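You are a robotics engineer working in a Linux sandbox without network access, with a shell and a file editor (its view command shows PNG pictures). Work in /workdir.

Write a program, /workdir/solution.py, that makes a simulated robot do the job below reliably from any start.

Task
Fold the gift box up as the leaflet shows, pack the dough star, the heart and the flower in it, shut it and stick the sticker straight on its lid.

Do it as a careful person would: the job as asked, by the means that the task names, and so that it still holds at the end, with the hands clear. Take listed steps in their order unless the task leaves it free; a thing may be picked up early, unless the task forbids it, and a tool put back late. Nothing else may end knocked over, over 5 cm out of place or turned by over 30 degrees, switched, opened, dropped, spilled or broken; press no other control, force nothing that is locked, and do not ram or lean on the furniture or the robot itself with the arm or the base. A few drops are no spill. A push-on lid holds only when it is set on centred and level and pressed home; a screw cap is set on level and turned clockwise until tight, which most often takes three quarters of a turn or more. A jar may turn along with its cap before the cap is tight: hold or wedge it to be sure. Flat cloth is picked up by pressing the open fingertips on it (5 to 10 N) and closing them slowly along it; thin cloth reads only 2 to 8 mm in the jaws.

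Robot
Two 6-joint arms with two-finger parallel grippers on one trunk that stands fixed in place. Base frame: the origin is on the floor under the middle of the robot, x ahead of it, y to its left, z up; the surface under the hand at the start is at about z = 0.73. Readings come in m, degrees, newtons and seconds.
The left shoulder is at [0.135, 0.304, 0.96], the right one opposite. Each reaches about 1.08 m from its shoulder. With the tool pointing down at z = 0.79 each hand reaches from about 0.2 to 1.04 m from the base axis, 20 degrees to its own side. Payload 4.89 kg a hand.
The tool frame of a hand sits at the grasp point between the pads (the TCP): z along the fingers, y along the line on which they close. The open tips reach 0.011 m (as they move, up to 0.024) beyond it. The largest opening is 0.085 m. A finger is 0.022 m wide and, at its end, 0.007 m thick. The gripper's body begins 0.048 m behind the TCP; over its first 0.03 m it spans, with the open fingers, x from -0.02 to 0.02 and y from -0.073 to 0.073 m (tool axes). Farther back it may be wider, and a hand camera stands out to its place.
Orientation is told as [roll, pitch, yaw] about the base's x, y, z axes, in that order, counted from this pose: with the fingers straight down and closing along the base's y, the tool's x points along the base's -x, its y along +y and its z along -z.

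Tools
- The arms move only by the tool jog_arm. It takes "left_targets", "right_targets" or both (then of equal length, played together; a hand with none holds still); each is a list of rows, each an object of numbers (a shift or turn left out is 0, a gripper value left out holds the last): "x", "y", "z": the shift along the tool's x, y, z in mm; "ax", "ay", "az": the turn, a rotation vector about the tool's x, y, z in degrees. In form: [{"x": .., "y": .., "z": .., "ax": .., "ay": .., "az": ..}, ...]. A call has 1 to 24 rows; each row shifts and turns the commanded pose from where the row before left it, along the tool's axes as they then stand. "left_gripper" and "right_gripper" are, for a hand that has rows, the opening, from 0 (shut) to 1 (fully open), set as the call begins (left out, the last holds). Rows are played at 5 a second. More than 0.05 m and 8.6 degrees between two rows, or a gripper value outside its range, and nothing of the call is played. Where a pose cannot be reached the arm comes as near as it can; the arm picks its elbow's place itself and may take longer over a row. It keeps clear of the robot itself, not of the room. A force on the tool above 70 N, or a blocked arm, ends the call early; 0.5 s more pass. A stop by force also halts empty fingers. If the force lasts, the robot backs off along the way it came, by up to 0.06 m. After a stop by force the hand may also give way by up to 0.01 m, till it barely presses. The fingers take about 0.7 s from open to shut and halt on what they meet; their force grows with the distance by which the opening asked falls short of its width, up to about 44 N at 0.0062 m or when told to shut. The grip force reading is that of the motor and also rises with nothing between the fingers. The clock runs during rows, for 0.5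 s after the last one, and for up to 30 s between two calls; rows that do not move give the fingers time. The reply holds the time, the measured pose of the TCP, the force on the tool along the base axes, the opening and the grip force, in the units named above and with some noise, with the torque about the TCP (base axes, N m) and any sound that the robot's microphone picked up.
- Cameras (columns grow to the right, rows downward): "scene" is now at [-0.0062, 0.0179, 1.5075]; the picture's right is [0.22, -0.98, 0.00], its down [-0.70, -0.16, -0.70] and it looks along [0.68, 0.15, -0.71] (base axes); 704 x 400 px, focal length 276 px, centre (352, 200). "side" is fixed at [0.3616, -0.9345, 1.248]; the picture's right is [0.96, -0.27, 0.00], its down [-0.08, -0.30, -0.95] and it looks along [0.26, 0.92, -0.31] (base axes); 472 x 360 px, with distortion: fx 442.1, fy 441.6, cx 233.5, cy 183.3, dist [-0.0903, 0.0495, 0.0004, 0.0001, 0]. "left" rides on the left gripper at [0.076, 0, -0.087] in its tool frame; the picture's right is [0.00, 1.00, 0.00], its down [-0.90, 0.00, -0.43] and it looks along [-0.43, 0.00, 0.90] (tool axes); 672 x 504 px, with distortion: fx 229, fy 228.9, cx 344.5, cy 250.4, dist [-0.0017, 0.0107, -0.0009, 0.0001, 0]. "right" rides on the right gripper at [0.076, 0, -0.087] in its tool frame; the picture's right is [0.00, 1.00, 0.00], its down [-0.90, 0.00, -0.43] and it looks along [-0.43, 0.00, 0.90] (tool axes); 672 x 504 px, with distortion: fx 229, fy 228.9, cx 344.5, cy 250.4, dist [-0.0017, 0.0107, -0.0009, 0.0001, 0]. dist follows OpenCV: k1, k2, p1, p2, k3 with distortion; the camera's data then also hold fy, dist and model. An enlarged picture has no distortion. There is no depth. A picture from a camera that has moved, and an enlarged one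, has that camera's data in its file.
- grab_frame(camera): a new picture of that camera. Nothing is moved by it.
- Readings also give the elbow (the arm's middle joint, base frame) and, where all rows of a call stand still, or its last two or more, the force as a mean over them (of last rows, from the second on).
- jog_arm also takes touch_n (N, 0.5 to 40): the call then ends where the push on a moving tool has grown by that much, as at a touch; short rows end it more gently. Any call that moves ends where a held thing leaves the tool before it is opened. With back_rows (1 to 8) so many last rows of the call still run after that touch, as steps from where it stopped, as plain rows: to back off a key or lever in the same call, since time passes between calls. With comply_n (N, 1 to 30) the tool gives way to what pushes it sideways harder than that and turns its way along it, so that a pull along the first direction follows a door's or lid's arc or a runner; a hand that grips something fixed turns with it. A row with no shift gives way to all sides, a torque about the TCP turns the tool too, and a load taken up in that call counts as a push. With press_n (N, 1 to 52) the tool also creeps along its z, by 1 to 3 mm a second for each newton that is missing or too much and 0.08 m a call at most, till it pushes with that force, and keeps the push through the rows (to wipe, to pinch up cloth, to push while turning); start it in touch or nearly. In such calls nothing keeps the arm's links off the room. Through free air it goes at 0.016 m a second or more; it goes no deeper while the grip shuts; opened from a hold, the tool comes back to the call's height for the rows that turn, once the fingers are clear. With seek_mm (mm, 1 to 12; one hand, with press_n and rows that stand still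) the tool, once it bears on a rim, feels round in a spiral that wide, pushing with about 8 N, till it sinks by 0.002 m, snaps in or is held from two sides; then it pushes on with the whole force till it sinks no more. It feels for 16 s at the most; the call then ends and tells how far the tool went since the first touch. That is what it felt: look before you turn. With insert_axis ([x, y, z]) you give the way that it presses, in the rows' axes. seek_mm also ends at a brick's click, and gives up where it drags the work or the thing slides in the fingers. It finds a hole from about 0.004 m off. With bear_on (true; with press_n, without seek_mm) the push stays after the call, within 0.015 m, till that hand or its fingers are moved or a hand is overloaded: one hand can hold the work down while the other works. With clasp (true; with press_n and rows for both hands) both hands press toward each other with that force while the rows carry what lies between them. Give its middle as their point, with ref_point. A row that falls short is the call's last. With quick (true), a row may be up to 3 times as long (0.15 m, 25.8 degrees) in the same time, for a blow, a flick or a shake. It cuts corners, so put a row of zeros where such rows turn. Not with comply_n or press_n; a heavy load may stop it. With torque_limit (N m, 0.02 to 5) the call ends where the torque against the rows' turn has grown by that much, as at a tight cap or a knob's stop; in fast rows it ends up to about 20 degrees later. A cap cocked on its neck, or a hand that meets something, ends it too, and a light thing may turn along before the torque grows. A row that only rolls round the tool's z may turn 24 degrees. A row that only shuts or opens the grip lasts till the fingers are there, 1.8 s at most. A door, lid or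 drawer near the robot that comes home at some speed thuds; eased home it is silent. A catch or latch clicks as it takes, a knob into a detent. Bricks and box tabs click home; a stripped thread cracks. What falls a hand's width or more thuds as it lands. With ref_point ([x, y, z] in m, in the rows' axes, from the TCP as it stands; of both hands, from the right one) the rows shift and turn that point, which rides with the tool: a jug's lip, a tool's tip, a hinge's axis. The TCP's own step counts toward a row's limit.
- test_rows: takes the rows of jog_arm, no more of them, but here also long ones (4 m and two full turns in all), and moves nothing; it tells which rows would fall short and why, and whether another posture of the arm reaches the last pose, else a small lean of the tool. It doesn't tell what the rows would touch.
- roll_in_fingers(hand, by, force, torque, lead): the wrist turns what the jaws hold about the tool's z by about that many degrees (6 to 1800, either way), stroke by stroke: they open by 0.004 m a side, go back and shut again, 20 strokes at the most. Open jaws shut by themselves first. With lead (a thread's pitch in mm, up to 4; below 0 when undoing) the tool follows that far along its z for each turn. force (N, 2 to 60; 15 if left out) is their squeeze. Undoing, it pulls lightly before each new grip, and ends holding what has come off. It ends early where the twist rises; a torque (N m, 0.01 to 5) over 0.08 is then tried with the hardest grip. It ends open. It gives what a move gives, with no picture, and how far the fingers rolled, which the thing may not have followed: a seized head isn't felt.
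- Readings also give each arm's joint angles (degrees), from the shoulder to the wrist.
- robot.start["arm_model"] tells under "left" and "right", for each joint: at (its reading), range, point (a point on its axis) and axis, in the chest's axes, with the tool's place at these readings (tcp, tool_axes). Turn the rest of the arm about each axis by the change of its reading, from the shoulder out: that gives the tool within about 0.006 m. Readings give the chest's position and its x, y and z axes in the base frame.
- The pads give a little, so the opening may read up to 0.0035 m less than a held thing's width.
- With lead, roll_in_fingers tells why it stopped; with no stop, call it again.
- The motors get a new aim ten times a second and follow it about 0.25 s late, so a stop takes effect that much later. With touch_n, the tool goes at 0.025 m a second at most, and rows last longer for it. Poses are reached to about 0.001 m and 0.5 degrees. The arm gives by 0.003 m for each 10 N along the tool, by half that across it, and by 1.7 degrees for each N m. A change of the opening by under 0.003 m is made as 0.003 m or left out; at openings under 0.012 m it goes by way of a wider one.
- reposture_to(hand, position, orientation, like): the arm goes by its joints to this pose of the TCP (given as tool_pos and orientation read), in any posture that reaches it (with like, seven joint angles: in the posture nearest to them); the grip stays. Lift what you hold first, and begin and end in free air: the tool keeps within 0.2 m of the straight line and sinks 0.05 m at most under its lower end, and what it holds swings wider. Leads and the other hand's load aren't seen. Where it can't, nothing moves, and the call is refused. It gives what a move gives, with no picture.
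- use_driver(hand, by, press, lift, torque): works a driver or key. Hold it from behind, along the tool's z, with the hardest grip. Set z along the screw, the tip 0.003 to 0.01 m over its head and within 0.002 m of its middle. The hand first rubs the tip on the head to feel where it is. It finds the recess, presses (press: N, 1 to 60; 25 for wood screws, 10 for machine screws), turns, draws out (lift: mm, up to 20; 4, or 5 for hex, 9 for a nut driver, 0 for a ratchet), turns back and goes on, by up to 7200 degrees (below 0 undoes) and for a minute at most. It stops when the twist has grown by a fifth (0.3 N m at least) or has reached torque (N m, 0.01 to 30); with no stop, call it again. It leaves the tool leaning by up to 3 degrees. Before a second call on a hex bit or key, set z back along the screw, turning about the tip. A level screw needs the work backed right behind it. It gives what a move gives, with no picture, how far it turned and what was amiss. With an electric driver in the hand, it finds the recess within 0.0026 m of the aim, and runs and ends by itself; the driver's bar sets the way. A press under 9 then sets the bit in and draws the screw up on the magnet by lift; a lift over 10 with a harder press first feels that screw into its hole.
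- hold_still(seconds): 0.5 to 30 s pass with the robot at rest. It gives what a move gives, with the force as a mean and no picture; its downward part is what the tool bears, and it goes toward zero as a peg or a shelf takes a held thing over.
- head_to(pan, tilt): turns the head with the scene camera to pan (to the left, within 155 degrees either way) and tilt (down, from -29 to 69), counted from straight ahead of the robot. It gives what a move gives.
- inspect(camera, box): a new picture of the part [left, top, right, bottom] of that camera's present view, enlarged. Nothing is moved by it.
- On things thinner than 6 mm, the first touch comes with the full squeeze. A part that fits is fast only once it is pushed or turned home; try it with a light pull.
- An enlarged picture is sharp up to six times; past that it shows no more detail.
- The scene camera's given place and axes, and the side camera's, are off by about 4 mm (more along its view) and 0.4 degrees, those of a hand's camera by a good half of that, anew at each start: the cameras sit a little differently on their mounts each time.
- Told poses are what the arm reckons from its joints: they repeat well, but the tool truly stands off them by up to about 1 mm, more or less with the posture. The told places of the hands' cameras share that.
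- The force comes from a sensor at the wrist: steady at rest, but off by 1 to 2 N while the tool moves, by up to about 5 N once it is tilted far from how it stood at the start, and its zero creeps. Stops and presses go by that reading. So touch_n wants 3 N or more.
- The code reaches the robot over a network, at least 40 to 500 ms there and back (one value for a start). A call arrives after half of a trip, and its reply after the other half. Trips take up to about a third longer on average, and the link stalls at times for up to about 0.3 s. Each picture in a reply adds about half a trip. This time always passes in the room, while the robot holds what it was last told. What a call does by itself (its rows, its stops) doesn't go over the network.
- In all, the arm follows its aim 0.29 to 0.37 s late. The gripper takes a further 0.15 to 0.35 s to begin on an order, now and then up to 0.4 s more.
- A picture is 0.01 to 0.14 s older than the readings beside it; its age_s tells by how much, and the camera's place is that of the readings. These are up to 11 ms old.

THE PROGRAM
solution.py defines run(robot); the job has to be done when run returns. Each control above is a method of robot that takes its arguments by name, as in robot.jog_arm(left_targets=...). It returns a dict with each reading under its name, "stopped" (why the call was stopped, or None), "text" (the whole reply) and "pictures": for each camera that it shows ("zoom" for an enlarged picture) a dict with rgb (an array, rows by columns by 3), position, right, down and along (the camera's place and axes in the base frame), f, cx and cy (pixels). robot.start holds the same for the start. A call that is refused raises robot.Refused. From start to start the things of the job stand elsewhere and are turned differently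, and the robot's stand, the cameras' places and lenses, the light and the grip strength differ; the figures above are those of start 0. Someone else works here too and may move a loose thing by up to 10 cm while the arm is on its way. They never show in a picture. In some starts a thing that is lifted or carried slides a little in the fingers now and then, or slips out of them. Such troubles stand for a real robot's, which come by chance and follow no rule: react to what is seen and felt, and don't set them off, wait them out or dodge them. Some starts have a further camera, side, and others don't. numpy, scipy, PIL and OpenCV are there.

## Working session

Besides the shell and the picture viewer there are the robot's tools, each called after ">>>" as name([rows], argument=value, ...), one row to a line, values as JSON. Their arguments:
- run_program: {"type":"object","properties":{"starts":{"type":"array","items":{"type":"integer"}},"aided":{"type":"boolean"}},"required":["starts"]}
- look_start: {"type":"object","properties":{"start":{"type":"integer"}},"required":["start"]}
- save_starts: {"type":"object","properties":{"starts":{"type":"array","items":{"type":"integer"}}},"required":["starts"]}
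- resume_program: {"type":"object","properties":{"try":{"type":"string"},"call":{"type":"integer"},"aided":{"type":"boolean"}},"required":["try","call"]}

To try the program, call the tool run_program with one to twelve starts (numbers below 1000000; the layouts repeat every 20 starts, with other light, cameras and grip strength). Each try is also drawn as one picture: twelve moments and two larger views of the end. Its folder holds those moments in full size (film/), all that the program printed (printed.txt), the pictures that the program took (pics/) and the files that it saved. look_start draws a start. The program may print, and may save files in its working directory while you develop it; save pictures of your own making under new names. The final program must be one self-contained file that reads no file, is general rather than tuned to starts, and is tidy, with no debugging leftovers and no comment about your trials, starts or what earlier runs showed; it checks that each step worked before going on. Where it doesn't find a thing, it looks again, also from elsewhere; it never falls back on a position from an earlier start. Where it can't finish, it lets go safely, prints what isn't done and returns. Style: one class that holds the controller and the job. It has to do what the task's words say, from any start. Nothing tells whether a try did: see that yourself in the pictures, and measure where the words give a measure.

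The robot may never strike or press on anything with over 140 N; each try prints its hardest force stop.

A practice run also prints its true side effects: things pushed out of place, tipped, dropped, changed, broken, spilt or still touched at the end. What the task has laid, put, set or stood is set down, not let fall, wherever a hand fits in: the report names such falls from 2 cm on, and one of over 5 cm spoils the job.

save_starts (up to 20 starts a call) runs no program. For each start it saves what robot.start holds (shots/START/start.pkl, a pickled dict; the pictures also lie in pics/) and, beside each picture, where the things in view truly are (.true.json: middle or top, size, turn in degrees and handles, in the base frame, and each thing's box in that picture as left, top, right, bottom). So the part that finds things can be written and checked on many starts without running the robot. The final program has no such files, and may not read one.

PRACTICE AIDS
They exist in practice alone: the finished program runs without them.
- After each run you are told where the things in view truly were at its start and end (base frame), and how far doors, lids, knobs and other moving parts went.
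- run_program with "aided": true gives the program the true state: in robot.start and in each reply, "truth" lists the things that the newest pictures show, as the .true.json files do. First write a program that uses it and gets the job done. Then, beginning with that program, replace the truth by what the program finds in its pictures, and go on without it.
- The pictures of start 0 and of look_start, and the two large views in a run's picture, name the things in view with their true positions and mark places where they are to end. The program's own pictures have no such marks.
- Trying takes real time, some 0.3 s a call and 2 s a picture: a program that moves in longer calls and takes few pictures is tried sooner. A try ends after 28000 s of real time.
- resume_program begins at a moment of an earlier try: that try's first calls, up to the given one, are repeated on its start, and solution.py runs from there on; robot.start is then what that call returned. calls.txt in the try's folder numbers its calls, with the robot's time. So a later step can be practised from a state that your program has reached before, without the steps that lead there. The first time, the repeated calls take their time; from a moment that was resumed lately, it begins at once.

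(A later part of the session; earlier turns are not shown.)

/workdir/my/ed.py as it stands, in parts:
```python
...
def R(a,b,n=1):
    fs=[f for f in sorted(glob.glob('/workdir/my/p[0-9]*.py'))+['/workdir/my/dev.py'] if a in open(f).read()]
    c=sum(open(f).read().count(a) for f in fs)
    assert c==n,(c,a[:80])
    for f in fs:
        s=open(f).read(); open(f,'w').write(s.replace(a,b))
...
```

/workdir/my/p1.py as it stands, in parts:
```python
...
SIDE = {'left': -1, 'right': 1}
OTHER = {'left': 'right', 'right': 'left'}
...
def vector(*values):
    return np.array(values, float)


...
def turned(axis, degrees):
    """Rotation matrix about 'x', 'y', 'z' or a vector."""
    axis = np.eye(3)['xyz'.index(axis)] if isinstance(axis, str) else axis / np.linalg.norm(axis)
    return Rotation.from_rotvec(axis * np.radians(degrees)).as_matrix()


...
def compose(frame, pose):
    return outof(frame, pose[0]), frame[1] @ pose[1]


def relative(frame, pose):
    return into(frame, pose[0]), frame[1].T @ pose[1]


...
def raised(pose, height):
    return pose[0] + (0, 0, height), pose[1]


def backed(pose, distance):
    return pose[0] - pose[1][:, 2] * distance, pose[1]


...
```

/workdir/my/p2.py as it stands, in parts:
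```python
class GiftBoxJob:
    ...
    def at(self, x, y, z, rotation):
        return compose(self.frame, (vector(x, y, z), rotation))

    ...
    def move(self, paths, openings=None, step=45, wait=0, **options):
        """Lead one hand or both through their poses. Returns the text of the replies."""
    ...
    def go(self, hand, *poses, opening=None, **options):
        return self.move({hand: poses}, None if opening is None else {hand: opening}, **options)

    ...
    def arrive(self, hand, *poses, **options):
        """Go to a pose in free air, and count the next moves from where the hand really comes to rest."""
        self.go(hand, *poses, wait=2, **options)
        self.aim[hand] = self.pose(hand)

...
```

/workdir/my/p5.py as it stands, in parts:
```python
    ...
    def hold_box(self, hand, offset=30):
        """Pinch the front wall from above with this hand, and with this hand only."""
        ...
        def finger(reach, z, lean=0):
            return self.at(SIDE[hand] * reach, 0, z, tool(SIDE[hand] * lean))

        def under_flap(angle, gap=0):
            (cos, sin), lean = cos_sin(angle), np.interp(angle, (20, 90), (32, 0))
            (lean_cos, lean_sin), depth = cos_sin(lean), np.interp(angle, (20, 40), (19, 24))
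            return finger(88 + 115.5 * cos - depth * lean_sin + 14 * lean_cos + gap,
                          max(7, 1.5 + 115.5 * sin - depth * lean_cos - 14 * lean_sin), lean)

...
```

View /workdir/my/a.png

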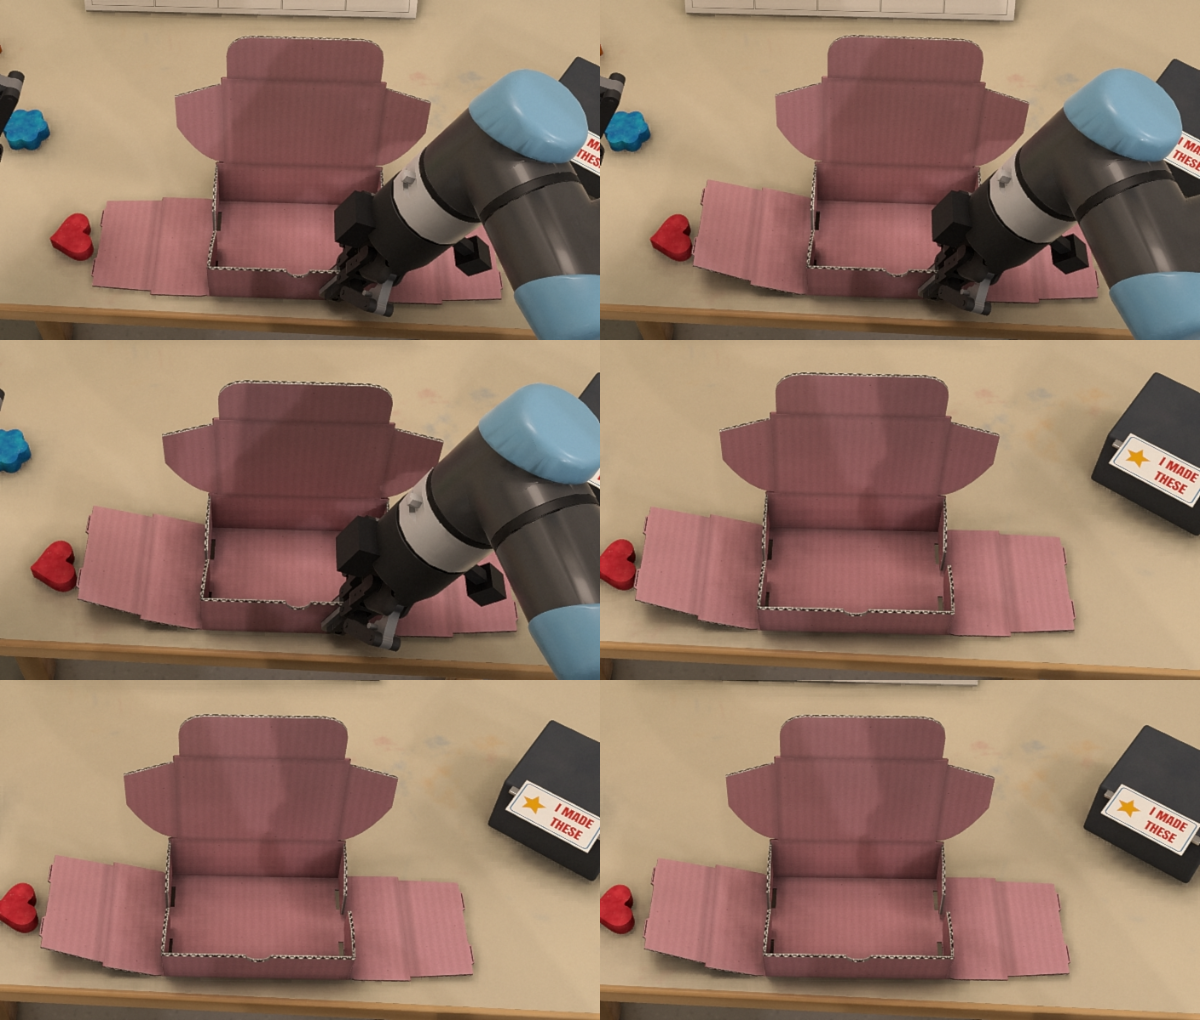

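```bash
cd /workdir; sed -n 306,650p solution.py
```

```text
    # ------------------------------------------------------------------ pictures

    def view(self, camera, picture):
        """A picture with its camera's pose; the scene camera's pose is corrected by the calibration."""
        pose = 1000 * np.array(picture['position']), np.array([picture[k] for k in ('right', 'down', 'along')]).T
        if camera == 'scene':
            pose = compose(self.scene_correction, pose)
        return dict(picture, camera=camera, pose=pose)

    def grab(self, camera):
        view = self.frames[camera] = self.view(camera, self.call('grab_frame', camera=camera)['pictures'][camera])
        if camera not in self.table_colour:
            self.learn_table_colour(view)
        return view

    def learn_table_colour(self, view):
        """Each camera has its own cast, so colours are told relative to the light, plain top of the table."""
        around = np.mgrid[-80:171:10, -480:481:10].reshape(2, -1).T + (self.box['x'], view['pose'][0][1])
        colours = self.sample(view, view['rgb'], flat(around, self.box['z'])[None])[0]
        logs = np.log(colours[colours.any(axis=1)] + 4.0)
        logs = logs[logs[:, 1] > np.percentile(logs[:, 1], 90) - 0.5]
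        pinkness = logs @ (1, -2, 1)
        self.table_colour[view['camera']] = np.median(logs[pinkness < np.percentile(pinkness, 25) + 0.15], axis=0)

    def zoom(self, camera, points, margin):
        """An enlarged picture of the part of the camera's last frame that shows these points."""
        frame = self.frames[camera]
        pixels = self.project(frame, points)
        margin *= frame['f'] / into(frame['pose'], points)[:, 2].min()
        size = np.array(frame['rgb'].shape[1::-1])
        low = np.clip(pixels.min(axis=0) - margin, 0, size - 40)
        high = np.clip(pixels.max(axis=0) + margin, low + 40, size)
        box = [int(v) for v in (*low, *high)]
        return self.view(camera, self.call('inspect', camera=camera, box=box)['pictures']['zoom'])

    def views(self):
        """Pictures of the table to search: first the head camera's, then the hand cameras' from above."""
        self.stand_aside()
        yield self.grab('scene')
        for hand in HANDS:
            self.stand_aside()
            self.arrive(hand, (vector(min(self.box['x'] + 160, 820), -SIDE[hand] * 260, self.box['z'] + 300), STRAIGHT_DOWN))
            yield self.grab(hand)

    @staticmethod
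    def project(view, points):
        seen = into(view['pose'], points)
        depth = np.maximum(seen[..., 2], 10)
        x, y = seen[..., 0] / depth, seen[..., 1] / depth
        if view.get('dist') is not None:
            k1, k2, p1, p2, k3 = view['dist']
            r2 = np.minimum(x * x + y * y, 4)
            gain = 1 + r2 * (k1 + r2 * (k2 + r2 * k3))
            x, y = x * gain + 2 * p1 * x * y + p2 * (r2 + 2 * x * x), y * gain + 2 * p2 * x * y + p1 * (r2 + 2 * y * y)
        return np.stack([view['cx'] + view['f'] * x, view['cy'] + view.get('fy', view['f']) * y], axis=-1)

    def sample(self, view, image, points):
        return cv2.remap(image, self.project(view, points).astype('f4'), None, cv2.INTER_LINEAR)

    def plan_view(self, view, image, frame, reach, cell):
        """The image laid onto the plane z = 0 of a frame: columns along x, rows along y, the origin in the middle."""
        steps = np.arange(-int(reach / cell), int(reach / cell) + 1) * cell
        x, y = np.meshgrid(steps, steps)
        return self.sample(view, image, outof(frame, np.stack([x, y, 0 * x], axis=-1)))

    def tints(self, view):
        """Redness, blueness and lightness of each pixel, as logarithms relative to the table top."""
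        logs = np.log(cv2.GaussianBlur(view['rgb'].astype('f4'), (0, 0), 0.6) + 4)
        red, green, blue = cv2.split(logs - self.table_colour[view['camera']].astype('f4'))
        return red - green, blue - green, green

    def card_and_table(self, view):
        """How much each pixel looks like the pink card (0 to 1), and which pixels show the bare table."""
        red, blue, light = self.tints(view)
        card = np.clip(np.minimum((red + 0.7 * blue - 0.08) / 0.25, (red - 0.04) / 0.16), 0, 1) * (light > -2)
        table = (np.hypot(red, blue) < 0.15) & (light > -0.9)
        return card.astype('f4'), table

    def darkness(self, view):
        """1 where a pixel is as black as the sticker's feeder."""
        red, blue, light = self.tints(view)
        return ((light < -0.9) & (red < 0.3)).astype('f4')

    def covered(self, view, corners):
        """The pixels that a convex body covers."""
        outline = cv2.convexHull(np.int32(self.project(view, corners)))
        return cv2.fillConvexPoly(np.zeros(view['rgb'].shape[:2], 'u1'), outline, 1)

    def robot_mask(self, view):
        """The pixels that a hand or a forearm may cover."""
        mask = np.zeros(view['rgb'].shape[:2], 'u1')
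        for hand in HANDS:
            pose = self.pose(hand)
            joints = np.array([backed(pose, 280)[0], 1000 * np.array(self.reading[hand + '_elbow'])])
            forearm = (joints[:, None] + 90 * np.vstack([np.eye(3), -np.eye(3)])).reshape(-1, 3)
            for points in (outof(pose, HAND_HULL), forearm):
                if hand != view['camera'] and into(view['pose'], points)[:, 2].min() > 30:
                    mask |= self.covered(view, points)
        return mask

    def match(self, view, likeness, frame, faces, turns, reach, cell):
        """Where, within reach of a frame's origin, a body stands best on that frame's plane.

        Returns the quality (1 for a perfect silhouette) and the body's pose.
        """
        eye = into(frame, view['pose'][0])
        shadows = [[(eye + (face @ turned('z', turn).T - eye) * eye[2] / (eye[2] - face[:, 2:]))[:, :2] for face in faces]
                   for turn in turns]
        half = int(max(np.abs(np.vstack(shadow)).max() for shadow in shadows) / cell) + 10
        plan = self.plan_view(view, likeness, frame, reach + half * cell, cell)
        best = (-np.inf, None)
        for turn, shadow in zip(turns, shadows):
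            fine = np.zeros((4 * (2 * half + 1),) * 2, 'f4')
            for polygon in shadow:
                cv2.fillPoly(fine, [np.int32((polygon / cell + half) * 4 + 2)], 1)
            body = cv2.resize(fine, None, fx=0.25, fy=0.25, interpolation=cv2.INTER_AREA)
            kernel = (2 * body - cv2.dilate(body, square(15))) / body.sum()
            scores = cv2.matchTemplate(plan, kernel, cv2.TM_CCORR)
            _, quality, _, place = cv2.minMaxLoc(scores)
            if quality > best[0]:
                shift = (np.array(place) - (len(scores) - 1) / 2) * cell
                best = quality, compose(frame, (vector(*shift, 0), turned('z', turn)))
        return best

    def search(self, name, likeness_in, faces, turns, closer_look, least):
        """Search the table for a body; the likeliest places get a closer look, which has to reach the least quality."""
        table = outof(self.edge, flat([(x, y) for x in range(-800, 801, 200) for y in (0, 550)]))
        for view in self.views():
            likeness = likeness_in(view) * (self.covered(view, table) > self.robot_mask(view))
            if view['camera'] in HANDS:     # from its own fingertips down, a hand's camera shows that hand
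                likeness[int(self.project(view, self.pose(view['camera'])[0])[1]):] = 0
            found = [(0.0, None)]
            while len(found) < 6 and found[-1][0] < least + 0.06:
                quality, rough = self.match(view, likeness, self.frame, faces, turns, 700, 4)
                if quality < 0.25:
                    break
                corners = outof(rough, np.vstack(faces))
                found.append(closer_look(self.zoom(view['camera'], corners, 40), rough))
                likeness *= 1 - self.covered(view, corners)
            quality, pose = max(found, key=lambda candidate: candidate[0])
            if quality > least:
                self.stand_aside()
                return pose
        raise RuntimeError(f'the {name} is not to be seen')

    # ------------------------------------------------------------------ seeing the box

    @staticmethod
    def frame_of(box):
        return (vector(box['x'], box['y'], box['z']),
                Rotation.from_euler('xyz', [box['pitch'], box['roll'], box['yaw']], degrees=True).as_matrix())

    @staticmethod
    def panel_poses(box, frame):
        """The pose of each panel. 'rock' tips the base up round the back crease, when the lid's end lies flat."""
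        poses = {}
        for name, (parent, outline, _) in PANELS.items():
            if name == 'base':
                start, end, angle = *flat(outline[2:], CARD / 2), box['rock']
            else:
                start, end, angle = *flat([outline[0], outline[-1]], CARD / 2), box[name]
            fold = turned(end - start if name == 'base' else start - end, angle)
            poses[name] = compose(frame if name in ('base', 'back') else poses[parent], (start - fold @ start, fold))
        return poses

    def box_faces(self, box, frame):
        return [outof(pose, flat(PANELS[name][1], CARD)) for name, pose in self.panel_poses(box, frame).items()]

    def zoom_on_box(self, camera):
        return self.zoom(camera, np.vstack(self.box_faces(self.box, self.frame)), 35)

    def draw_box(self, view, box):
        """The card as the view should show it: 1 on its faces, 0 on its cut edges and beside it."""
        height, width = view['rgb'].shape[:2]
        image = np.zeros((2 * height, 2 * width), 'u1')
        eye = view['pose'][0]
        panels = []
        for name, pose in self.panel_poses(box, self.frame_of(box)).items():
            _, outline, cuts = PANELS[name]
            if not (name.endswith('ear') and box[name.split()[0] + ' rim'] > 45):
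                near = CARD * (into(pose, eye)[2] > CARD / 2)
                faces = outof(pose, [flat(outline, near), flat(outline, CARD - near)])
                panels.append((np.linalg.norm(faces.mean(axis=(0, 1)) - eye), faces, cuts))
        for distance, faces, cuts in sorted(panels, key=lambda panel: -panel[0]):
            near, far = np.int32(self.project(view, faces) * 32 + 8)
            cv2.line(image, (near[0] + far[0]) // 2, (near[-1] + far[-1]) // 2, 255,
                     max(1, int(2 * CARD * view['f'] / distance) - 1), shift=4)
            for i in cuts:
                cv2.fillConvexPoly(image, np.array([near[i], near[i + 1], far[i + 1], far[i]]), 0, shift=4)
            cv2.fillConvexPoly(image, near, 255, shift=4)
        return cv2.resize(image, (width, height), interpolation=cv2.INTER_AREA).astype('f4') / 255

    def fit_box(self, view, box, spreads, scans=None):
        """Fit the model of the box to a view.

        spreads names the values that may change, with their uncertainty; scans lists, for creases that may be
        far off, the range of angles to try. Returns the fitted values and the share of the model's outline that is seen.
        """
        box, prior = dict(box), dict(box)
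        card, table = self.card_and_table(view)
        scale = view['f'] / np.linalg.norm(self.frame_of(box)[0] - view['pose'][0])
        brush = square(int(4 * scale) * 2 + 1)
        hidden = cv2.dilate(self.robot_mask(view), brush) & ~table & ((card < 0.5) | (self.tints(view)[2] < -1.2))
        hidden = cv2.dilate(cv2.morphologyEx(hidden, cv2.MORPH_OPEN, brush), square(3))
        cut_edges = cv2.morphologyEx(card, cv2.MORPH_BLACKHAT, brush)
        evidence = cv2.GaussianBlur((2 * card - 1 - 3 * cut_edges) * (hidden == 0), (0, 0), scale)
        for blur, stride in ((5, 6), (5, 6), (2.5, 0), (2.5, 0), (1.2, 0), (1.2, 2), (0.8, 0)):
            if stride:
                for name, (low, high) in (scans or {}).items():
                    angles = np.arange(low, high + 1, stride)
                    scores = [np.vdot(self.draw_box(view, {**box, name: a}), evidence) for a in angles]
                    box[name] = prior[name] = float(angles[np.argmax(scores)])

            def soft(image):
                return cv2.GaussianBlur(image, (0, 0), blur * scale)

            drawn = self.draw_box(view, box)
            slopes = [soft((self.draw_box(view, {**box, name: box[name] + step})
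                            - self.draw_box(view, {**box, name: box[name] - step})) * (hidden == 0)) / (2 * step)
                      for name in spreads for step in [blur * (0.6 if name in 'x y z' else 0.3)]]
            slopes.append(soft(cv2.morphologyEx(drawn, cv2.MORPH_GRADIENT, square(3)) * (hidden == 0)))
            jacobian = np.array([slope.ravel() for slope in slopes]) * (0.2 * np.sqrt(blur) / scale)
            error = soft((card - drawn) * (hidden == 0)).ravel() * (0.2 * np.sqrt(blur) / scale)
            weights = 1 / np.array([*spreads.values(), 10.0]) ** 2
            offsets = np.array([prior[name] - box[name] for name in spreads] + [0])
            change = np.linalg.solve(jacobian @ jacobian.T + np.diag(weights), jacobian @ error + weights * offsets)
            for name, amount in zip(spreads, change):
                box[name] += amount
        drawn = self.draw_box(view, box)
        band = cv2.morphologyEx(np.uint8(drawn > 0.5), cv2.MORPH_GRADIENT, brush) > hidden
        inside, outside = band & (drawn > 0.9), band & (drawn < 0.1)
        return box, (card[inside].sum() / (inside.sum() + 100) - card[outside].sum() / (outside.sum() + 1))

    def rocks(self):
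        """Whether only the back crease is bent, so that the blank may rest on either half."""
        return 3 < self.box['back'] + self.box['rock'] < 50

    def find_box(self, view, frame, turns, reach):
        """Search a view for the box as it is folded by now."""
        bend, best = self.box['back'] + self.box['rock'], 0.45
        for rock in (0, bend) if self.rocks() else (0,):
            box = dict(self.box, back=bend - rock, rock=rock)
            quality, (place, rotation) = self.match(view, self.card_and_table(view)[0], frame,
                                                    self.box_faces(box, ORIGIN), turns, reach, 5)
            if quality > best:
                best, self.box = quality, dict(box, x=place[0], y=place[1], yaw=heading(rotation))
        return best > 0.45

    def search_box(self, frame, turns, reach):
        """Find the box with the hands out of the way; if only a hand's camera shows it, turn the head toward it."""
        for view in self.views():
            if self.find_box(view, frame, turns, reach):
                break
        else:
            raise RuntimeError('the box is not to be seen')
        if view['camera'] != 'scene':
            self.stand_aside()
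            x, y, z = self.frame[0] - self.frames['scene']['pose'][0]
            pan, tilt = np.degrees(np.arctan2([y, -z], [x, np.hypot(x, y)]))
            self.call('head_to', pan=float(pan), tilt=float(tilt))
            self.grab('scene')

    def look_at_box(self, creases=()):
        """Measure where the box stands and how far its loose creases are folded; the named ones may be at any angle."""
        if min(self.box['left lining'], self.box['right lining']) > 45:
            loose = ['lid', 'tuck', 'left wing', 'right wing']
        else:
            loose = [name for name in ('front', 'back', 'left wall', 'right wall') if self.box[name] > 8]
        ranges = {name: (self.box[name] - 12, self.box[name] + 12) for name in loose}
        if self.rocks():
            ranges.update(rock=(0, 36), back=(-6, 36))
        ranges.update(dict.fromkeys(creases, (-30, 120)))
        spreads = {'x': 10, 'y': 10, 'yaw': 5, **dict.fromkeys(ranges, 5)}
        for attempt in range(3):
            view = self.zoom_on_box('scene')
            box, quality = self.fit_box(view, self.box, spreads, ranges)
            if quality > 0.5:
                self.box = box
                return view
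            if attempt:
                self.let_go()
                self.search_box(self.frame, range(-60, 61, 4), 200)
            else:
                self.find_box(self.grab('scene'), self.frame, range(-60, 61, 4), 200)
        raise RuntimeError('the box is not to be seen')

    # ------------------------------------------------------------------ the table

    @property
    def table_top(self):
        return vector(TABLE_AHEAD, 0, self.box['z']), turned('z', -90)

    def survey(self):
        """Find the table's front edge, the blank, and how much room the other things leave."""
        self.search_box(self.table_top, range(0, 360, 4), 380)
        self.look_at_box()
        self.find_edge(self.frames['scene'])
        self.map_obstacles(self.frames['scene'])

    def find_edge(self, view):
        """The edge is the line along which the light table top ends toward the robot."""
        table_top = self.table_top
        _, blue, light = self.tints(view)
        table = self.plan_view(view, self.card_and_table(view)[1].astype('f4'), table_top, 500, 2)
        brightness = self.plan_view(view, np.exp(blue + light), table_top, 500, 2)
        step = np.maximum(np.roll(brightness, -2, axis=0) - np.roll(brightness, 2, axis=0), 0) * np.roll(table, -6, axis=0)
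        columns, rows = np.arange(-250, 251), np.arange(30, 260)
        best = 0
        for slant in np.arange(-12, 12.1, 0.25):
            lines = np.int32(rows[:, None] + 0.5 + columns * np.tan(np.radians(slant)))
            scores = step[np.clip(lines, 3, 490), columns + 250].mean(axis=1)
            if scores.max() > best:
                best = scores.max()
                self.edge = compose(table_top, (vector(0, 2 * (rows[scores.argmax()] - 250), 0), turned('z', slant)))
        if best < 0.1:
            raise RuntimeError("the table's edge is not to be seen")

    def map_obstacles(self, view):
        """Outline points, in the edge's frame, of all other things on the table and of the tall feeder."""
        things = ~self.card_and_table(view)[1] & (cv2.dilate(self.draw_box(view, self.box), square(5)) == 0)
        low = np.uint8(self.plan_view(view, things.astype('f4'), self.edge, 600, 4) > 0.5)
        dark = self.darkness(view)
        foot, top = (cv2.morphologyEx(np.uint8(self.plan_view(view, dark, raised(self.edge, z), 600, 4) > 0.5),
                                      cv2.MORPH_CLOSE, square(23)) for z in (0, FEEDER_HEIGHT))
        outlines = []
        for mask, size in ((low, 4), (foot & top, 13)):
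            mask[:155] = 0
            mask &= cv2.dilate(cv2.morphologyEx(mask, cv2.MORPH_OPEN, square(size)), square(size | 1))
            contours = cv2.findContours(mask, cv2.RETR_EXTERNAL, cv2.CHAIN_APPROX_NONE)[0]
            outlines.append(4.0 * (np.vstack([[(150, 300)], *(contour[::2, 0] for contour in contours)]) - 150))
        self.low_things, self.tall_things = outlines

    @staticmethod
    def crowding(zone, things, places, margin=35):
        """A cost for each place of the blank, which grows as things come near to a zone round it or into that zone."""
        mask = np.zeros((301, 301), 'u1')
        for polygon in zone:
            cv2.fillPoly(mask, [np.int32(np.subtract(polygon, BLANK_MIDDLE[:2]) / 4 + 150.5)], 1)
        room = 4 * (cv2.distanceTransform(1 - mask, cv2.DIST_L2, 5) - cv2.distanceTransform(mask, cv2.DIST_L2, 5))
        x, y = things[:, 0] - places[..., :1], things[:, 1] - places[..., 1:2]
        cos, sin = cos_sin(places[..., 2:])
        columns, rows = (np.clip(np.int32(values / 4 + 150.5), 0, 300) for values in (cos * x + sin * y, cos * y - sin * x))
        return np.maximum(1 - room[rows, columns].min(axis=-1) / margin, 0) ** 2

    # ------------------------------------------------------------------ bringing the blank to the table's edge
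```

```bash
cd /workdir; my/mk last=11 v=10; cat my/s my/l
```

```text
#!/usr/bin/env python3
# s [run]: notable lines of the logs
import sys,glob,re,os
os.chdir('/workdir/runs'); n=int(sys.argv[1]) if len(sys.argv)>1 else int(sorted(os.listdir('.'))[-1][:3])
for d in sorted(glob.glob(f'{n:03d}_*'),key=lambda d:int(d.split('start')[1])):
    print('==',d); step=''; looks=0; seen=set()
    if not os.path.exists(d+'/log.txt'): print(open(d+'/printed.txt').read()[-900:]); continue
    for l in open(d+'/log.txt'):
        l=l.rstrip()
        if l.startswith('['): step=l.split(']')[0]+']'; looks=0; continue
        m=re.search(r'look q(\S+) mv\((\S+),(\S+),(\S+)\) (?:err\((\S+),(\S+),(\S+)\))?',l); show=False
        if m:
            q,x,y,t,a,b,c=[float(v or 0) for v in m.groups()]
            show=step not in('[0]','[1]') and (q<0.58 or max(abs(x),abs(y))>8 or abs(t)>4 or max(abs(a),abs(b))>4.5 or abs(c)>1.5)
            show|=any(abs(float(e)-float(t))>9 and 30<float(t)<120 for e,t in re.findall(r' (-?\d+)/(-?\d+)',l))
            if step in('[2]','[3]','[4]','[5]','[6]','[8]','[9]','[10]','[12]','[13]'):
                looks+=1; show|=looks>1
        elif l.startswith('   #'):
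            F=max([abs(float(v)) for f in re.findall(r'F\(([^)]*)\)',l) for v in f.split(',')])
            show=F>52 or 'short' in l or ('stopped' in l and 'left the tool' not in l) or 'thud' in l
        elif re.match(r'  (scene|left|right) ',l):
            q=float(re.search(r' q(\S+)',l).group(1)); show='sticker' in l and (0.45<q<0.56 or 'scene' in l and 0.45<q<0.64) or ('sticker' not in l and 0.55<q<0.72 and 'scene heart' not in l)
        elif l.startswith('  test'): show=step+'t' not in seen; seen.add(step+'t')
        else: show=not l.startswith(('  grip','  force','  shut? True'))
        if show: print(step,l.strip()[:170])
#!/bin/bash
# l [n]: logs of the last n runs ; l -r 41: that run
if [ "$1" = -r ]; then cat /workdir/runs/$(printf %03d $2)_*/log.txt; exit; fi
for d in $(ls -d /workdir/runs/$(ls /workdir/runs | tail -1 | cut -c1-3)_*$1); do echo "== $(basename $d)"; cat $d/log.txt; done
```

>>> run_program(starts=[51], aided=true)

```text
start 51: the program ran to its end; ended at 397 s after 149 calls; force stops 3, the hardest at 70 N; side effects: home box front is still touched; picture: runs/074_start51/film.png
truly, at the start (base frame, m): gift box middle [0.529, 0.006, 0.731], turned -147.0 degrees; dough star middle [0.695, 0.384, 0.739], turned -159.0 degrees; gift box inside top [0.531, 0.003, 0.733], turned -147.0 degrees; heart middle [0.437, 0.209, 0.739], turned -143.0 degrees; flower middle [0.577, 0.302, 0.739], turned 152.0 degrees; sticker middle [0.535, -0.294, 0.805], turned -125.0 degrees; dough bead middle [0.56, 0.485, 0.748], turned 90.0 degrees; leg piece middle [0.479, 0.499, 0.735], turned 25.0 degrees; tail knob middle [0.66, 0.485, 0.747], turned -90.0 degrees; dough bead middle [0.48, 0.6, 0.748], turned 90.0 degrees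; gift box back wall middle [0.575, -0.065, 0.731], turned to -0.0 degrees (shut 90.0, open 0.0); gift box right back ear middle [0.482, -0.123, 0.731], turned to 0.0 degrees (shut 90.0, open 0.0); gift box lid middle [0.619, -0.134, 0.731], turned to -0.0 degrees (shut 90.0, open 0.0); gift box right lid wing middle [0.538, -0.187, 0.731], turned to 0.0 degrees (shut 90.0, open 0.0); gift box right outer wall middle [0.431, -0.057, 0.731], turned to -0.0 degrees (shut 90.0, open 0.0); gift box left back ear middle [0.666, -0.004, 0.731], turned to 0.0 degrees (shut 90.0, open 0.0)
truly, at the end (base frame, m): gift box middle [0.44, -0.017, 0.732], turned -87.0 degrees; dough star middle [0.695, 0.384, 0.739], turned -159.0 degrees; gift box inside top [0.444, -0.017, 0.733], turned -87.0 degrees; heart middle [0.437, 0.217, 0.739], turned -161.0 degrees; flower middle [0.577, 0.302, 0.739], turned 152.0 degrees; sticker middle [0.535, -0.294, 0.805], turned -125.0 degrees; gift box front wall middle [0.384, -0.02, 0.759], turned to 90.0 degrees (shut 90.0, open 0.0); gift box right front ear middle [0.413, -0.101, 0.758], turned to 95.5 degrees (shut 90.0, open 0.0); gift box right back ear middle [0.477, -0.1, 0.759], turned to 91.5 degrees (shut 90.0, open 0.0); gift box right outer wall middle [0.446, -0.133, 0.732], turned to 0.3 degrees (shut 90.0, open 0.0); gift box back wall middle [0.498, -0.014, 0.759], turned to 87.9 degrees (shut 90.0, open 0.0); gift box right wall top middle [0.448, -0.164, 0.732], turned to 1.0 degrees (shut 90.0, open 0.0); gift box left front ear middle [0.405, 0.066, 0.758], turned to 89.5 degrees (shut 90.0, open 0.0); gift box left inner wall middle [0.436, 0.064, 0.761], turned to 97.3 degrees (shut 90.0, open 0.0); gift box left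 wall top middle [0.436, 0.068, 0.787], turned to 81.9 degrees (shut 90.0, open 0.0); gift box left outer wall middle [0.436, 0.071, 0.759], turned to 89.5 degrees (shut 90.0, open 0.0)
truly, parts that move: gift box back wall turns from 90 (shut) to 0 (open) degrees: -0 at the start, -0.1 to 150.9 on the way, 87.9 at the end; gift box right back ear turns from 90 (shut) to 0 (open) degrees: 0 at the start, -39.9 to 162.1 on the way, 91.5 at the end; gift box lid turns from 90 (shut) to 0 (open) degrees: -0 at the start, -0.1 to 11.2 on the way, 0.7 at the end; gift box right lid wing turns from 90 (shut) to 0 (open) degrees: 0 at the start, 0 to 16.8 on the way, 4.5 at the end; gift box right outer wall turns from 90 (shut) to 0 (open) degrees: -0 at the start, -0.2 to 1.5 on the way, 0.3 at the end; gift box left back ear turns from 90 (shut) to 0 (open) degrees: 0 at the start, -39.9 to 162.8 on the way, 89.5 at the end; gift box front wall turns from 90 (shut) to 0 (open) degrees: 0 at the start, 0 to 138.4 on the way, 90 at the end; gift box left front ear turns from 90 (shut) to 0 (open) degrees: -0 at the start, -7.7 to 165.9 on the way, 89.5 at the end
```

```bash
cd /workdir; my/l | sed -n '/^\[8\]/,$p' | cut -c1-220 | head -50
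```

```text
[8] start the left crease #103 t=283 err(-0.9,0.7,0.1)
  look q0.73 mv(-0.3,1.8,-0.6) err(-1.5,-1.0,0.7) Lwal 18/1 | 
[9] set the back wall upright #106 t=292 err(-1.5,-1.0,0.7)
  look q0.74 mv(0.4,-1.2,0.7) err(-1.0,0.2,0.0) back 92/90 | back=90
[10] fold the left side #109 t=301 err(-1.0,0.2,0.0)
   #110 fold_side:974 L(-277.5,1.5,114.2) F(0.9,-2.7,2.3) o0.0 
   #111 fold_side:975 L(-215.3,-1.0,19.9) F(-0.5,-2.9,4.7) o0.0 stopped in row 5 (left hand): the force on the tool passed its limit at 70 N (the readings are from after the stop); the commanded pose is now the mea Lwal=
Letting go to look again: a hand was stopped (stopped in row 5 (left hand): the force on the tool passed its limit at 70 N (the readings are from after the stop); the commanded pose is now the measured one).
   #112 let_go:301 L(-215.5,-1.0,20.9) F(-0.9,-2.0,5.2) o16.0 R(31.0,-56.4,16.7) F(-1.1,0.9,-0.7) o17.9 front=81
   #113 let_go:303 L(-263.1,-0.1,95.6) F(1.3,-1.7,1.0) o14.8 R(68.9,-56.5,97.9) F(-0.8,0.5,-1.0) o17.9 
   #114 stand_aside:293 L(-594.4,45.9,299.0) F(1.0,0.3,0.2) o0.0 R(565.1,26.4,299.5) F(-0.1,0.2,0.0) o0.0 
  look q0.79 mv(1.0,0.9,0.7) err(-0.9,0.3,0.3) Lwal 18/19 | 
   #116 hold_box:896 R(30.2,-58.0,16.1) F(-0.7,0.4,-0.2) o47.1 
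   #117 hold_box:898 R(30.4,-58.1,16.1) F(-0.7,0.6,-0.6) o2.7 front=90 back=87
   #118 fold_side:974 L(-277.7,0.1,115.0) F(0.9,-1.5,1.3) o0.0 
   #119 fold_side:975 L(-210.5,1.5,19.6) F(-0.1,-1.9,2.1) o5.7 stopped in row 5 (left hand): the force on the tool passed its limit at 70 N (the readings are from after the stop); the commanded pose is now the mea 
Letting go to look again: a hand was stopped (stopped in row 5 (left hand): the force on the tool passed its limit at 70 N (the readings are from after the stop); the commanded pose is now the measured one).
   #120 let_go:301 L(-211.0,1.4,20.2) F(-0.2,-1.5,5.1) o22.4 R(30.4,-58.2,16.1) F(-0.8,0.5,-1.4) o17.9 front=81
   #121 let_go:303 L(-258.9,1.2,95.2) F(1.2,-2.0,1.0) o20.9 R(68.6,-58.5,97.7) F(-1.3,0.4,-1.0) o17.9 
   #122 stand_aside:293 L(-594.8,52.4,298.3) F(1.0,-0.2,-0.1) o0.0 R(565.6,16.5,300.5) F(0.3,0.1,0.0) o0.0 
  look q0.80 mv(1.9,-1.1,0.4) err(-0.9,0.3,-0.1) Lwal 18/19 | 
   #124 hold_box:896 R(30.2,-58.3,15.3) F(-1.0,1.1,-0.8) o47.1 
   #125 hold_box:898 R(30.2,-58.3,15.5) F(-0.5,0.3,-0.5) o2.7 front=90
   #126 fold_side:974 L(-277.4,-0.5,115.9) F(0.2,-2.4,1.5) o0.0 
   #127 fold_side:975 L(-215.4,-0.3,20.7) F(2.7,-3.0,7.6) o6.1 stopped in row 5 (left hand): the force on the tool passed its limit at 70 N (the readings are from after the stop); the commanded pose is now the mea 
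Letting go to look again: a hand was stopped (stopped in row 5 (left hand): the force on the tool passed its limit at 70 N (the readings are from after the stop); the commanded pose is now the measured one).
   #128 let_go:301 L(-216.4,1.2,21.1) F(-0.4,-2.2,5.3) o22.4 R(29.8,-58.6,15.3) F(-1.0,0.2,-0.6) o17.9 front=81
   #129 let_go:303 L(-263.4,1.5,96.2) F(0.8,-1.5,1.7) o20.9 R(67.8,-58.7,96.4) F(-0.8,0.9,-1.5) o17.9 
   #130 stand_aside:293 L(-595.5,57.6,300.9) F(0.5,-0.1,0.0) o0.0 R(562.9,15.4,300.2) F(-0.7,0.2,-0.3) o0.0 
  look q0.80 mv(0.6,-1.4,0.7) err(-1.6,-0.3,0.2) Lwal 18/19 | 
   #132 hold_box:896 R(30.0,-59.7,16.7) F(-0.5,1.0,-0.8) o47.5 
   #133 hold_box:898 R(30.4,-59.5,16.4) F(-0.2,0.9,-0.5) o2.7 front=90 back=84
   #134 fold_side:974 L(-277.5,-0.3,115.3) F(0.6,-2.0,1.2) o0.0 
   #135 fold_side:975 L(-145.3,0.0,85.3) F(0.2,0.5,0.2) o0.0 Lwal=63 Lrim=6 Llin=5
   #136 fold_side:977 L(-150.7,-0.5,82.7) F(0.2,0.7,0.4) o48.3 Lwal=73
   #137 fold_side:978 L(-75.9,-0.3,55.1) F(-0.6,-0.1,3.1) o49.8 Lwal=90 Lrim=78 Llin=11
   #138 fold_side:979 L(-74.1,-0.7,17.4) F(0.8,0.3,1.9) o48.6 Lbe=89 Lrim=94 Llin=44
   #139 fold_side:981 L(-76.8,-0.9,16.5) F(2.3,0.2,1.0) o48.6 
   #140 fold_side:982 L(-76.6,-0.9,16.8) F(2.0,0.6,0.9) o35.3 Lfe=89 Llin=52
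   #141 fold_side:981 L(-80.3,-0.9,16.7) F(3.5,-0.2,0.2) o35.7 Lrim=96 Llin=55
   #142 fold_side:982 L(-81.0,-1.0,16.6) F(3.2,-0.4,-0.1) o25.1 Llin=62
   #143 fold_side:981 L(-83.0,-1.0,16.7) F(6.0,-0.5,-0.2) o25.5 
   #144 fold_side:982 L(-85.4,-0.1,17.5) F(-2.1,0.8,3.5) o9.1 Lrim=71 Llin=109
   #145 fold_side:988 L(-85.3,0.2,14.2) F(-4.7,-2.1,23.7) o9.1 heard: click, click Lrim=82 Llin=99
   #146 fold_side:991 L(-85.3,0.3,14.3) F(-2.0,1.7,3.2) o9.1 
   #147 fold_side:992 L(-84.4,-1.0,13.4) F(1.0,0.6,0.6) o34.6 
   #148 fold_side:993 L(-259.8,-40.3,189.5) F(0.6,0.1,0.0) o34.6 back=88
  look q0.78 mv(-0.2,-3.3,-0.1) err(-1.5,0.1,0.3) Lwal 89/90 | 
end #149 t=396 err(-1.5,0.1,0.3)
```

```bash
cd /workdir; cat my/ed.py; cat > /tmp/e.py <<'E'
import sys; sys.path.insert(0,'/workdir/my')
from ed import *
R('''    def start_side_crease(self, hand, attempt):
        """Tip the box over onto this side's flap, which then no longer lies flat on the table."""
        holder = OTHER[hand]
        self.hold_box(holder)
        pinch = self.aim[holder]
        hinge = self.at(SIDE[hand] * 88, 0, 0, np.eye(3))
        grasp = relative(hinge, pinch)
        angles = np.linspace(0, SIDE[hand] * (54 + 4 * attempt), 7)
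        tipped = [compose(compose(hinge, (vector(0, 0, 4), turned('y', angle))), grasp) for angle in angles]
''','''    def tipped(self, hand, angle, pose):
        """Where a pose that rides with the box comes to, when the box is tipped over the crease on that hand's side."""
        crease = self.at(SIDE[hand] * 88, 0, 0, np.eye(3))
        return compose((crease[0], crease[1] @ turned('y', SIDE[hand] * angle)), relative(crease, pose))

    def start_side_crease(self, hand, attempt):
        """Tip the box over onto this side's flap, which then no longer lies flat on the table."""
        holder = OTHER[hand]
        self.hold_box(holder)
        pinch = self.aim[holder]
        tipped = [raised(self.tipped(hand, angle, pinch), 4) for angle in np.linspace(0, 54 + 4 * attempt, 7)]
''')
R('''        self.hold_box(OTHER[hand])
        start = min(self.box[f'{hand} wall'], 70)
        self.arrive(hand, backed(under_flap(start, 14), 120), opening=0)
        self.go(hand, under_flap(start, 14), under_flap(start, -2),
                *(under_flap(angle) for angle in range(30, 81, 10) if angle > start), finger(145, 86))
''','''        holder, start = OTHER[hand], min(self.box[f'{hand} wall'], 70)
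        self.hold_box(holder)
        pinch = self.aim[holder]
        lifted = partial(self.tipped, holder, 6)        # so the finger gets under the flap above anything that lies there
        self.arrive(hand, lifted(backed(under_flap(start, 14), 120)), opening=0)
        low = [under_flap(start, 14), under_flap(start, -2), under_flap(start + 12)]
        self.move({holder: [lifted(pinch)] * len(low) + [pinch],
                   hand: [*map(lifted, low), *(under_flap(angle) for angle in range(50, 81, 10) if angle > start + 20),
                          finger(145, 86)]})
''')
E
python3 /tmp/e.py; my/mk last=13 from=74:10 v=10,12
```

```text
import glob
def R(a,b,n=1):
    fs=[f for f in sorted(glob.glob('/workdir/my/p[0-9]*.py'))+['/workdir/my/dev.py'] if a in open(f).read()]
    c=sum(open(f).read().count(a) for f in fs)
    assert c==n,(c,a[:80])
    for f in fs:
        s=open(f).read(); open(f,'w').write(s.replace(a,b))
def M(name,new):
    "replace a whole method"
    import re
    fs=[f for f in sorted(glob.glob('/workdir/my/p[0-9]*.py')) if f'    def {name}(' in open(f).read()]
    assert len(fs)==1,(name,fs); s=open(fs[0]).read(); a=s.index(f'\n    def {name}(')+1
    m=re.search(r'\n\n(    def |    @|    # ---|\ndef )',s[a:]); b=a+m.start()+1 if m else len(s)
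    open(fs[0],'w').write(s[:a]+new.strip('\n')+'\n'+s[b:] if new else s[:a-1]+s[b:])
resume 074_start51 call 109
```

>>> resume_program(try="074_start51", call=109, aided=true)

```text
start 51: the program ran to its end; ended at 385 s after 40 calls; force stops 0; side effects: home box front is still touched; picture: runs/075_start51/film.png
truly, at the start (base frame, m): gift box middle [0.529, 0.006, 0.731], turned -147.0 degrees; dough star middle [0.695, 0.384, 0.739], turned -159.0 degrees; gift box inside top [0.531, 0.003, 0.733], turned -147.0 degrees; heart middle [0.437, 0.209, 0.739], turned -143.0 degrees; flower middle [0.577, 0.302, 0.739], turned 152.0 degrees; sticker middle [0.535, -0.294, 0.805], turned -125.0 degrees; dough bead middle [0.56, 0.485, 0.748], turned 90.0 degrees; leg piece middle [0.479, 0.499, 0.735], turned 25.0 degrees; tail knob middle [0.66, 0.485, 0.747], turned -90.0 degrees; dough bead middle [0.48, 0.6, 0.748], turned 90.0 degrees; gift box back wall middle [0.575, -0.065, 0.731], turned to -0.0 degrees (shut 90.0, open 0.0); gift box right back ear middle [0.482, -0.123, 0.731], turned to 0.0 degrees (shut 90.0, open 0.0); gift box lid middle [0.619, -0.134, 0.731], turned to -0.0 degrees (shut 90.0, open 0.0); gift box right lid wing middle [0.538, -0.187, 0.731], turned to 0.0 degrees (shut 90.0, open 0.0); gift box right outer wall middle [0.431, -0.057, 0.731], turned to -0.0 degrees (shut 90.0, open 0.0); gift box left back ear middle [0.666, -0.004, 0.731], turned to 0.0 degrees (shut 90.0, open 0.0)
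truly, at the end (base frame, m): gift box middle [0.443, -0.014, 0.732], turned -89.0 degrees; dough star middle [0.695, 0.384, 0.739], turned -159.0 degrees; gift box inside top [0.447, -0.014, 0.733], turned -89.0 degrees; heart middle [0.438, 0.22, 0.739], turned -157.0 degrees; flower middle [0.577, 0.302, 0.739], turned 152.0 degrees; sticker middle [0.535, -0.294, 0.805], turned -125.0 degrees; gift box front wall middle [0.386, -0.015, 0.759], turned to 90.2 degrees (shut 90.0, open 0.0); gift box left front ear middle [0.41, 0.07, 0.758], turned to 89.5 degrees (shut 90.0, open 0.0); gift box left inner wall middle [0.442, 0.067, 0.761], turned to 97.1 degrees (shut 90.0, open 0.0); gift box left wall top middle [0.442, 0.071, 0.787], turned to 82.1 degrees (shut 90.0, open 0.0); gift box left outer wall middle [0.442, 0.074, 0.759], turned to 89.5 degrees (shut 90.0, open 0.0); gift box left back ear middle [0.474, 0.071, 0.758], turned to 89.5 degrees (shut 90.0, open 0.0); gift box back wall middle [0.5, -0.014, 0.759], turned to 89.3 degrees (shut 90.0, open 0.0); gift box right front ear middle [0.413, -0.1, 0.758], turned to 89.5 degrees (shut 90.0, open 0.0); gift box right inner wall middle [0.444, -0.096, 0.761], turned to 97.8 degrees (shut 90.0, open 0.0); gift box right wall top middle [0.444, -0.1, 0.787], turned to 81.4 degrees (shut 90.0, open 0.0)
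truly, parts that move: gift box back wall turns from 90 (shut) to 0 (open) degrees: -0 at the start, -0.1 to 150.9 on the way, 89.3 at the end; gift box right back ear turns from 90 (shut) to 0 (open) degrees: 0 at the start, -39.9 to 162.1 on the way, 89.5 at the end; gift box lid turns from 90 (shut) to 0 (open) degrees: -0 at the start, -0.1 to 11.2 on the way, 1 at the end; gift box right lid wing turns from 90 (shut) to 0 (open) degrees: 0 at the start, 0 to 16.8 on the way, 4.5 at the end; gift box right outer wall turns from 90 (shut) to 0 (open) degrees: -0 at the start, -0.2 to 90.5 on the way, 89.5 at the end; gift box left back ear turns from 90 (shut) to 0 (open) degrees: 0 at the start, -39.9 to 162.8 on the way, 89.5 at the end; gift box front wall turns from 90 (shut) to 0 (open) degrees: 0 at the start, 0 to 138.4 on the way, 90.2 at the end; gift box left front ear turns from 90 (shut) to 0 (open) degrees: -0 at the start, -7.7 to 165.9 on the way, 89.5 at the end
```

```bash
cd /workdir; my/l | cut -c1-220 | head -60; my/mk last=1 v=0
```

```text
== 075_start51
[10] fold the left side #109 t=301 
   #110 fold_side:978 L(-263.8,1.4,151.2) F(0.8,-1.7,1.1) o0.0 
   #111 fold_side:980 L(-144.4,-0.5,86.3) F(0.9,0.3,0.2) o0.0 R(30.7,-55.9,17.0) F(0.0,0.8,0.0) o2.7 Lwal=63 Lrim=6 Llin=5
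   #112 fold_side:983 L(-151.0,-1.2,83.4) F(0.0,0.0,0.1) o47.5 Lwal=72
   #113 fold_side:984 L(-75.4,-1.3,56.2) F(-1.4,-0.2,2.1) o48.6 Lwal=90 Lrim=77 Llin=11
   #114 fold_side:985 L(-73.5,-1.0,18.8) F(0.9,-0.4,2.2) o48.3 Lrim=99 Llin=37
   #115 fold_side:987 L(-75.6,-1.6,17.6) F(2.9,-0.5,0.8) o48.3 
   #116 fold_side:988 L(-76.1,-1.5,17.6) F(1.9,0.4,2.7) o36.1 Llin=47
   #117 fold_side:987 L(-79.9,-1.6,17.3) F(3.5,-0.3,-0.1) o36.1 Lbe=90 Llin=51
   #118 fold_side:988 L(-79.7,-1.5,17.3) F(3.2,-0.7,-0.7) o24.7 Lfe=90 Llin=59
   #119 fold_side:987 L(-82.6,-1.5,17.5) F(6.0,-0.7,-0.2) o25.1 
   #120 fold_side:988 L(-84.9,-0.5,18.4) F(-1.8,2.3,2.6) o9.1 Lrim=71 Llin=109
   #121 fold_side:994 L(-84.9,-0.3,14.9) F(-5.0,-1.2,23.3) o9.1 heard: click, click Lrim=82 Llin=98
   #122 fold_side:997 L(-84.9,-0.3,14.9) F(-3.0,2.6,2.9) o9.1 
   #123 fold_side:998 L(-83.8,-1.3,13.9) F(0.7,0.2,0.1) o34.6 
   #124 fold_side:999 L(-259.8,-40.3,190.2) F(1.5,-0.3,0.3) o34.6 
  look q0.75 mv(0.0,0.2,0.1) err(-1.0,-0.1,-0.0) Lwal 89/90 | 
[11] start the right crease #125 t=330 err(-1.0,-0.1,-0.0)
  look q0.84 mv(0.5,0.8,0.1) err(-1.4,-0.8,-0.1)  | 
  look q0.70 mv(0.4,-0.8,0.1) err(-1.9,-2.0,-0.2) Rwal 19/1 | 
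[12] fold the right side #133 t=353 err(-1.9,-2.0,-0.2)
   #134 fold_side:978 R(263.0,-0.8,154.1) F(-1.6,0.1,-1.0) o0.0 
   #135 fold_side:980 L(-30.9,-58.1,17.6) F(-1.1,-2.8,4.1) o3.0 R(145.0,0.2,86.1) F(0.7,-0.0,0.0) o0.0 Rwal=61 Rrim=6 Rlin=5
   #136 fold_side:983 R(151.0,0.4,83.7) F(0.9,-0.1,0.1) o48.3 Rwal=71
   #137 fold_side:984 R(75.1,0.1,56.6) F(1.8,-0.1,1.9) o48.6 Rwal=90 Rrim=78 Rlin=11
   #138 fold_side:985 R(73.2,0.5,18.4) F(-0.6,-0.1,2.4) o49.0 Rrim=99 Rlin=39
   #139 fold_side:987 R(76.2,0.4,17.5) F(-2.4,-0.8,1.0) o49.0 Rlin=42
   #140 fold_side:988 R(76.1,0.3,17.8) F(-1.6,-0.6,0.7) o35.7 Rlin=51
   #141 fold_side:987 R(80.3,0.3,17.1) F(-2.9,-0.3,-0.2) o36.1 Rfe=93 Rlin=56
   #142 fold_side:988 R(79.8,0.3,17.3) F(-3.6,-0.5,0.6) o24.7 Rfe=90 Rlin=62
   #143 fold_side:987 R(81.5,-0.3,17.7) F(-7.7,-1.1,-0.2) o25.5 
   #144 fold_side:988 R(84.0,0.4,18.5) F(-1.1,0.2,3.5) o9.1 Rrim=71 Rlin=109
   #145 fold_side:994 R(84.0,1.1,14.9) F(1.7,-3.2,22.7) o9.5 heard: click, click Rrim=81 Rlin=99
   #146 fold_side:997 R(84.1,0.8,14.9) F(0.0,0.9,2.6) o9.5 
   #147 fold_side:998 R(84.2,0.3,14.1) F(0.5,-0.3,-0.1) o34.6 
   #148 fold_side:999 R(260.3,-40.1,189.3) F(-0.5,0.8,-1.0) o34.6 
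  look q0.72 mv(0.8,-1.2,-0.8) err(-2.7,-0.8,0.5) Rwal 90/90 | 
end #149 t=385 err(-2.7,-0.8,0.5)
```

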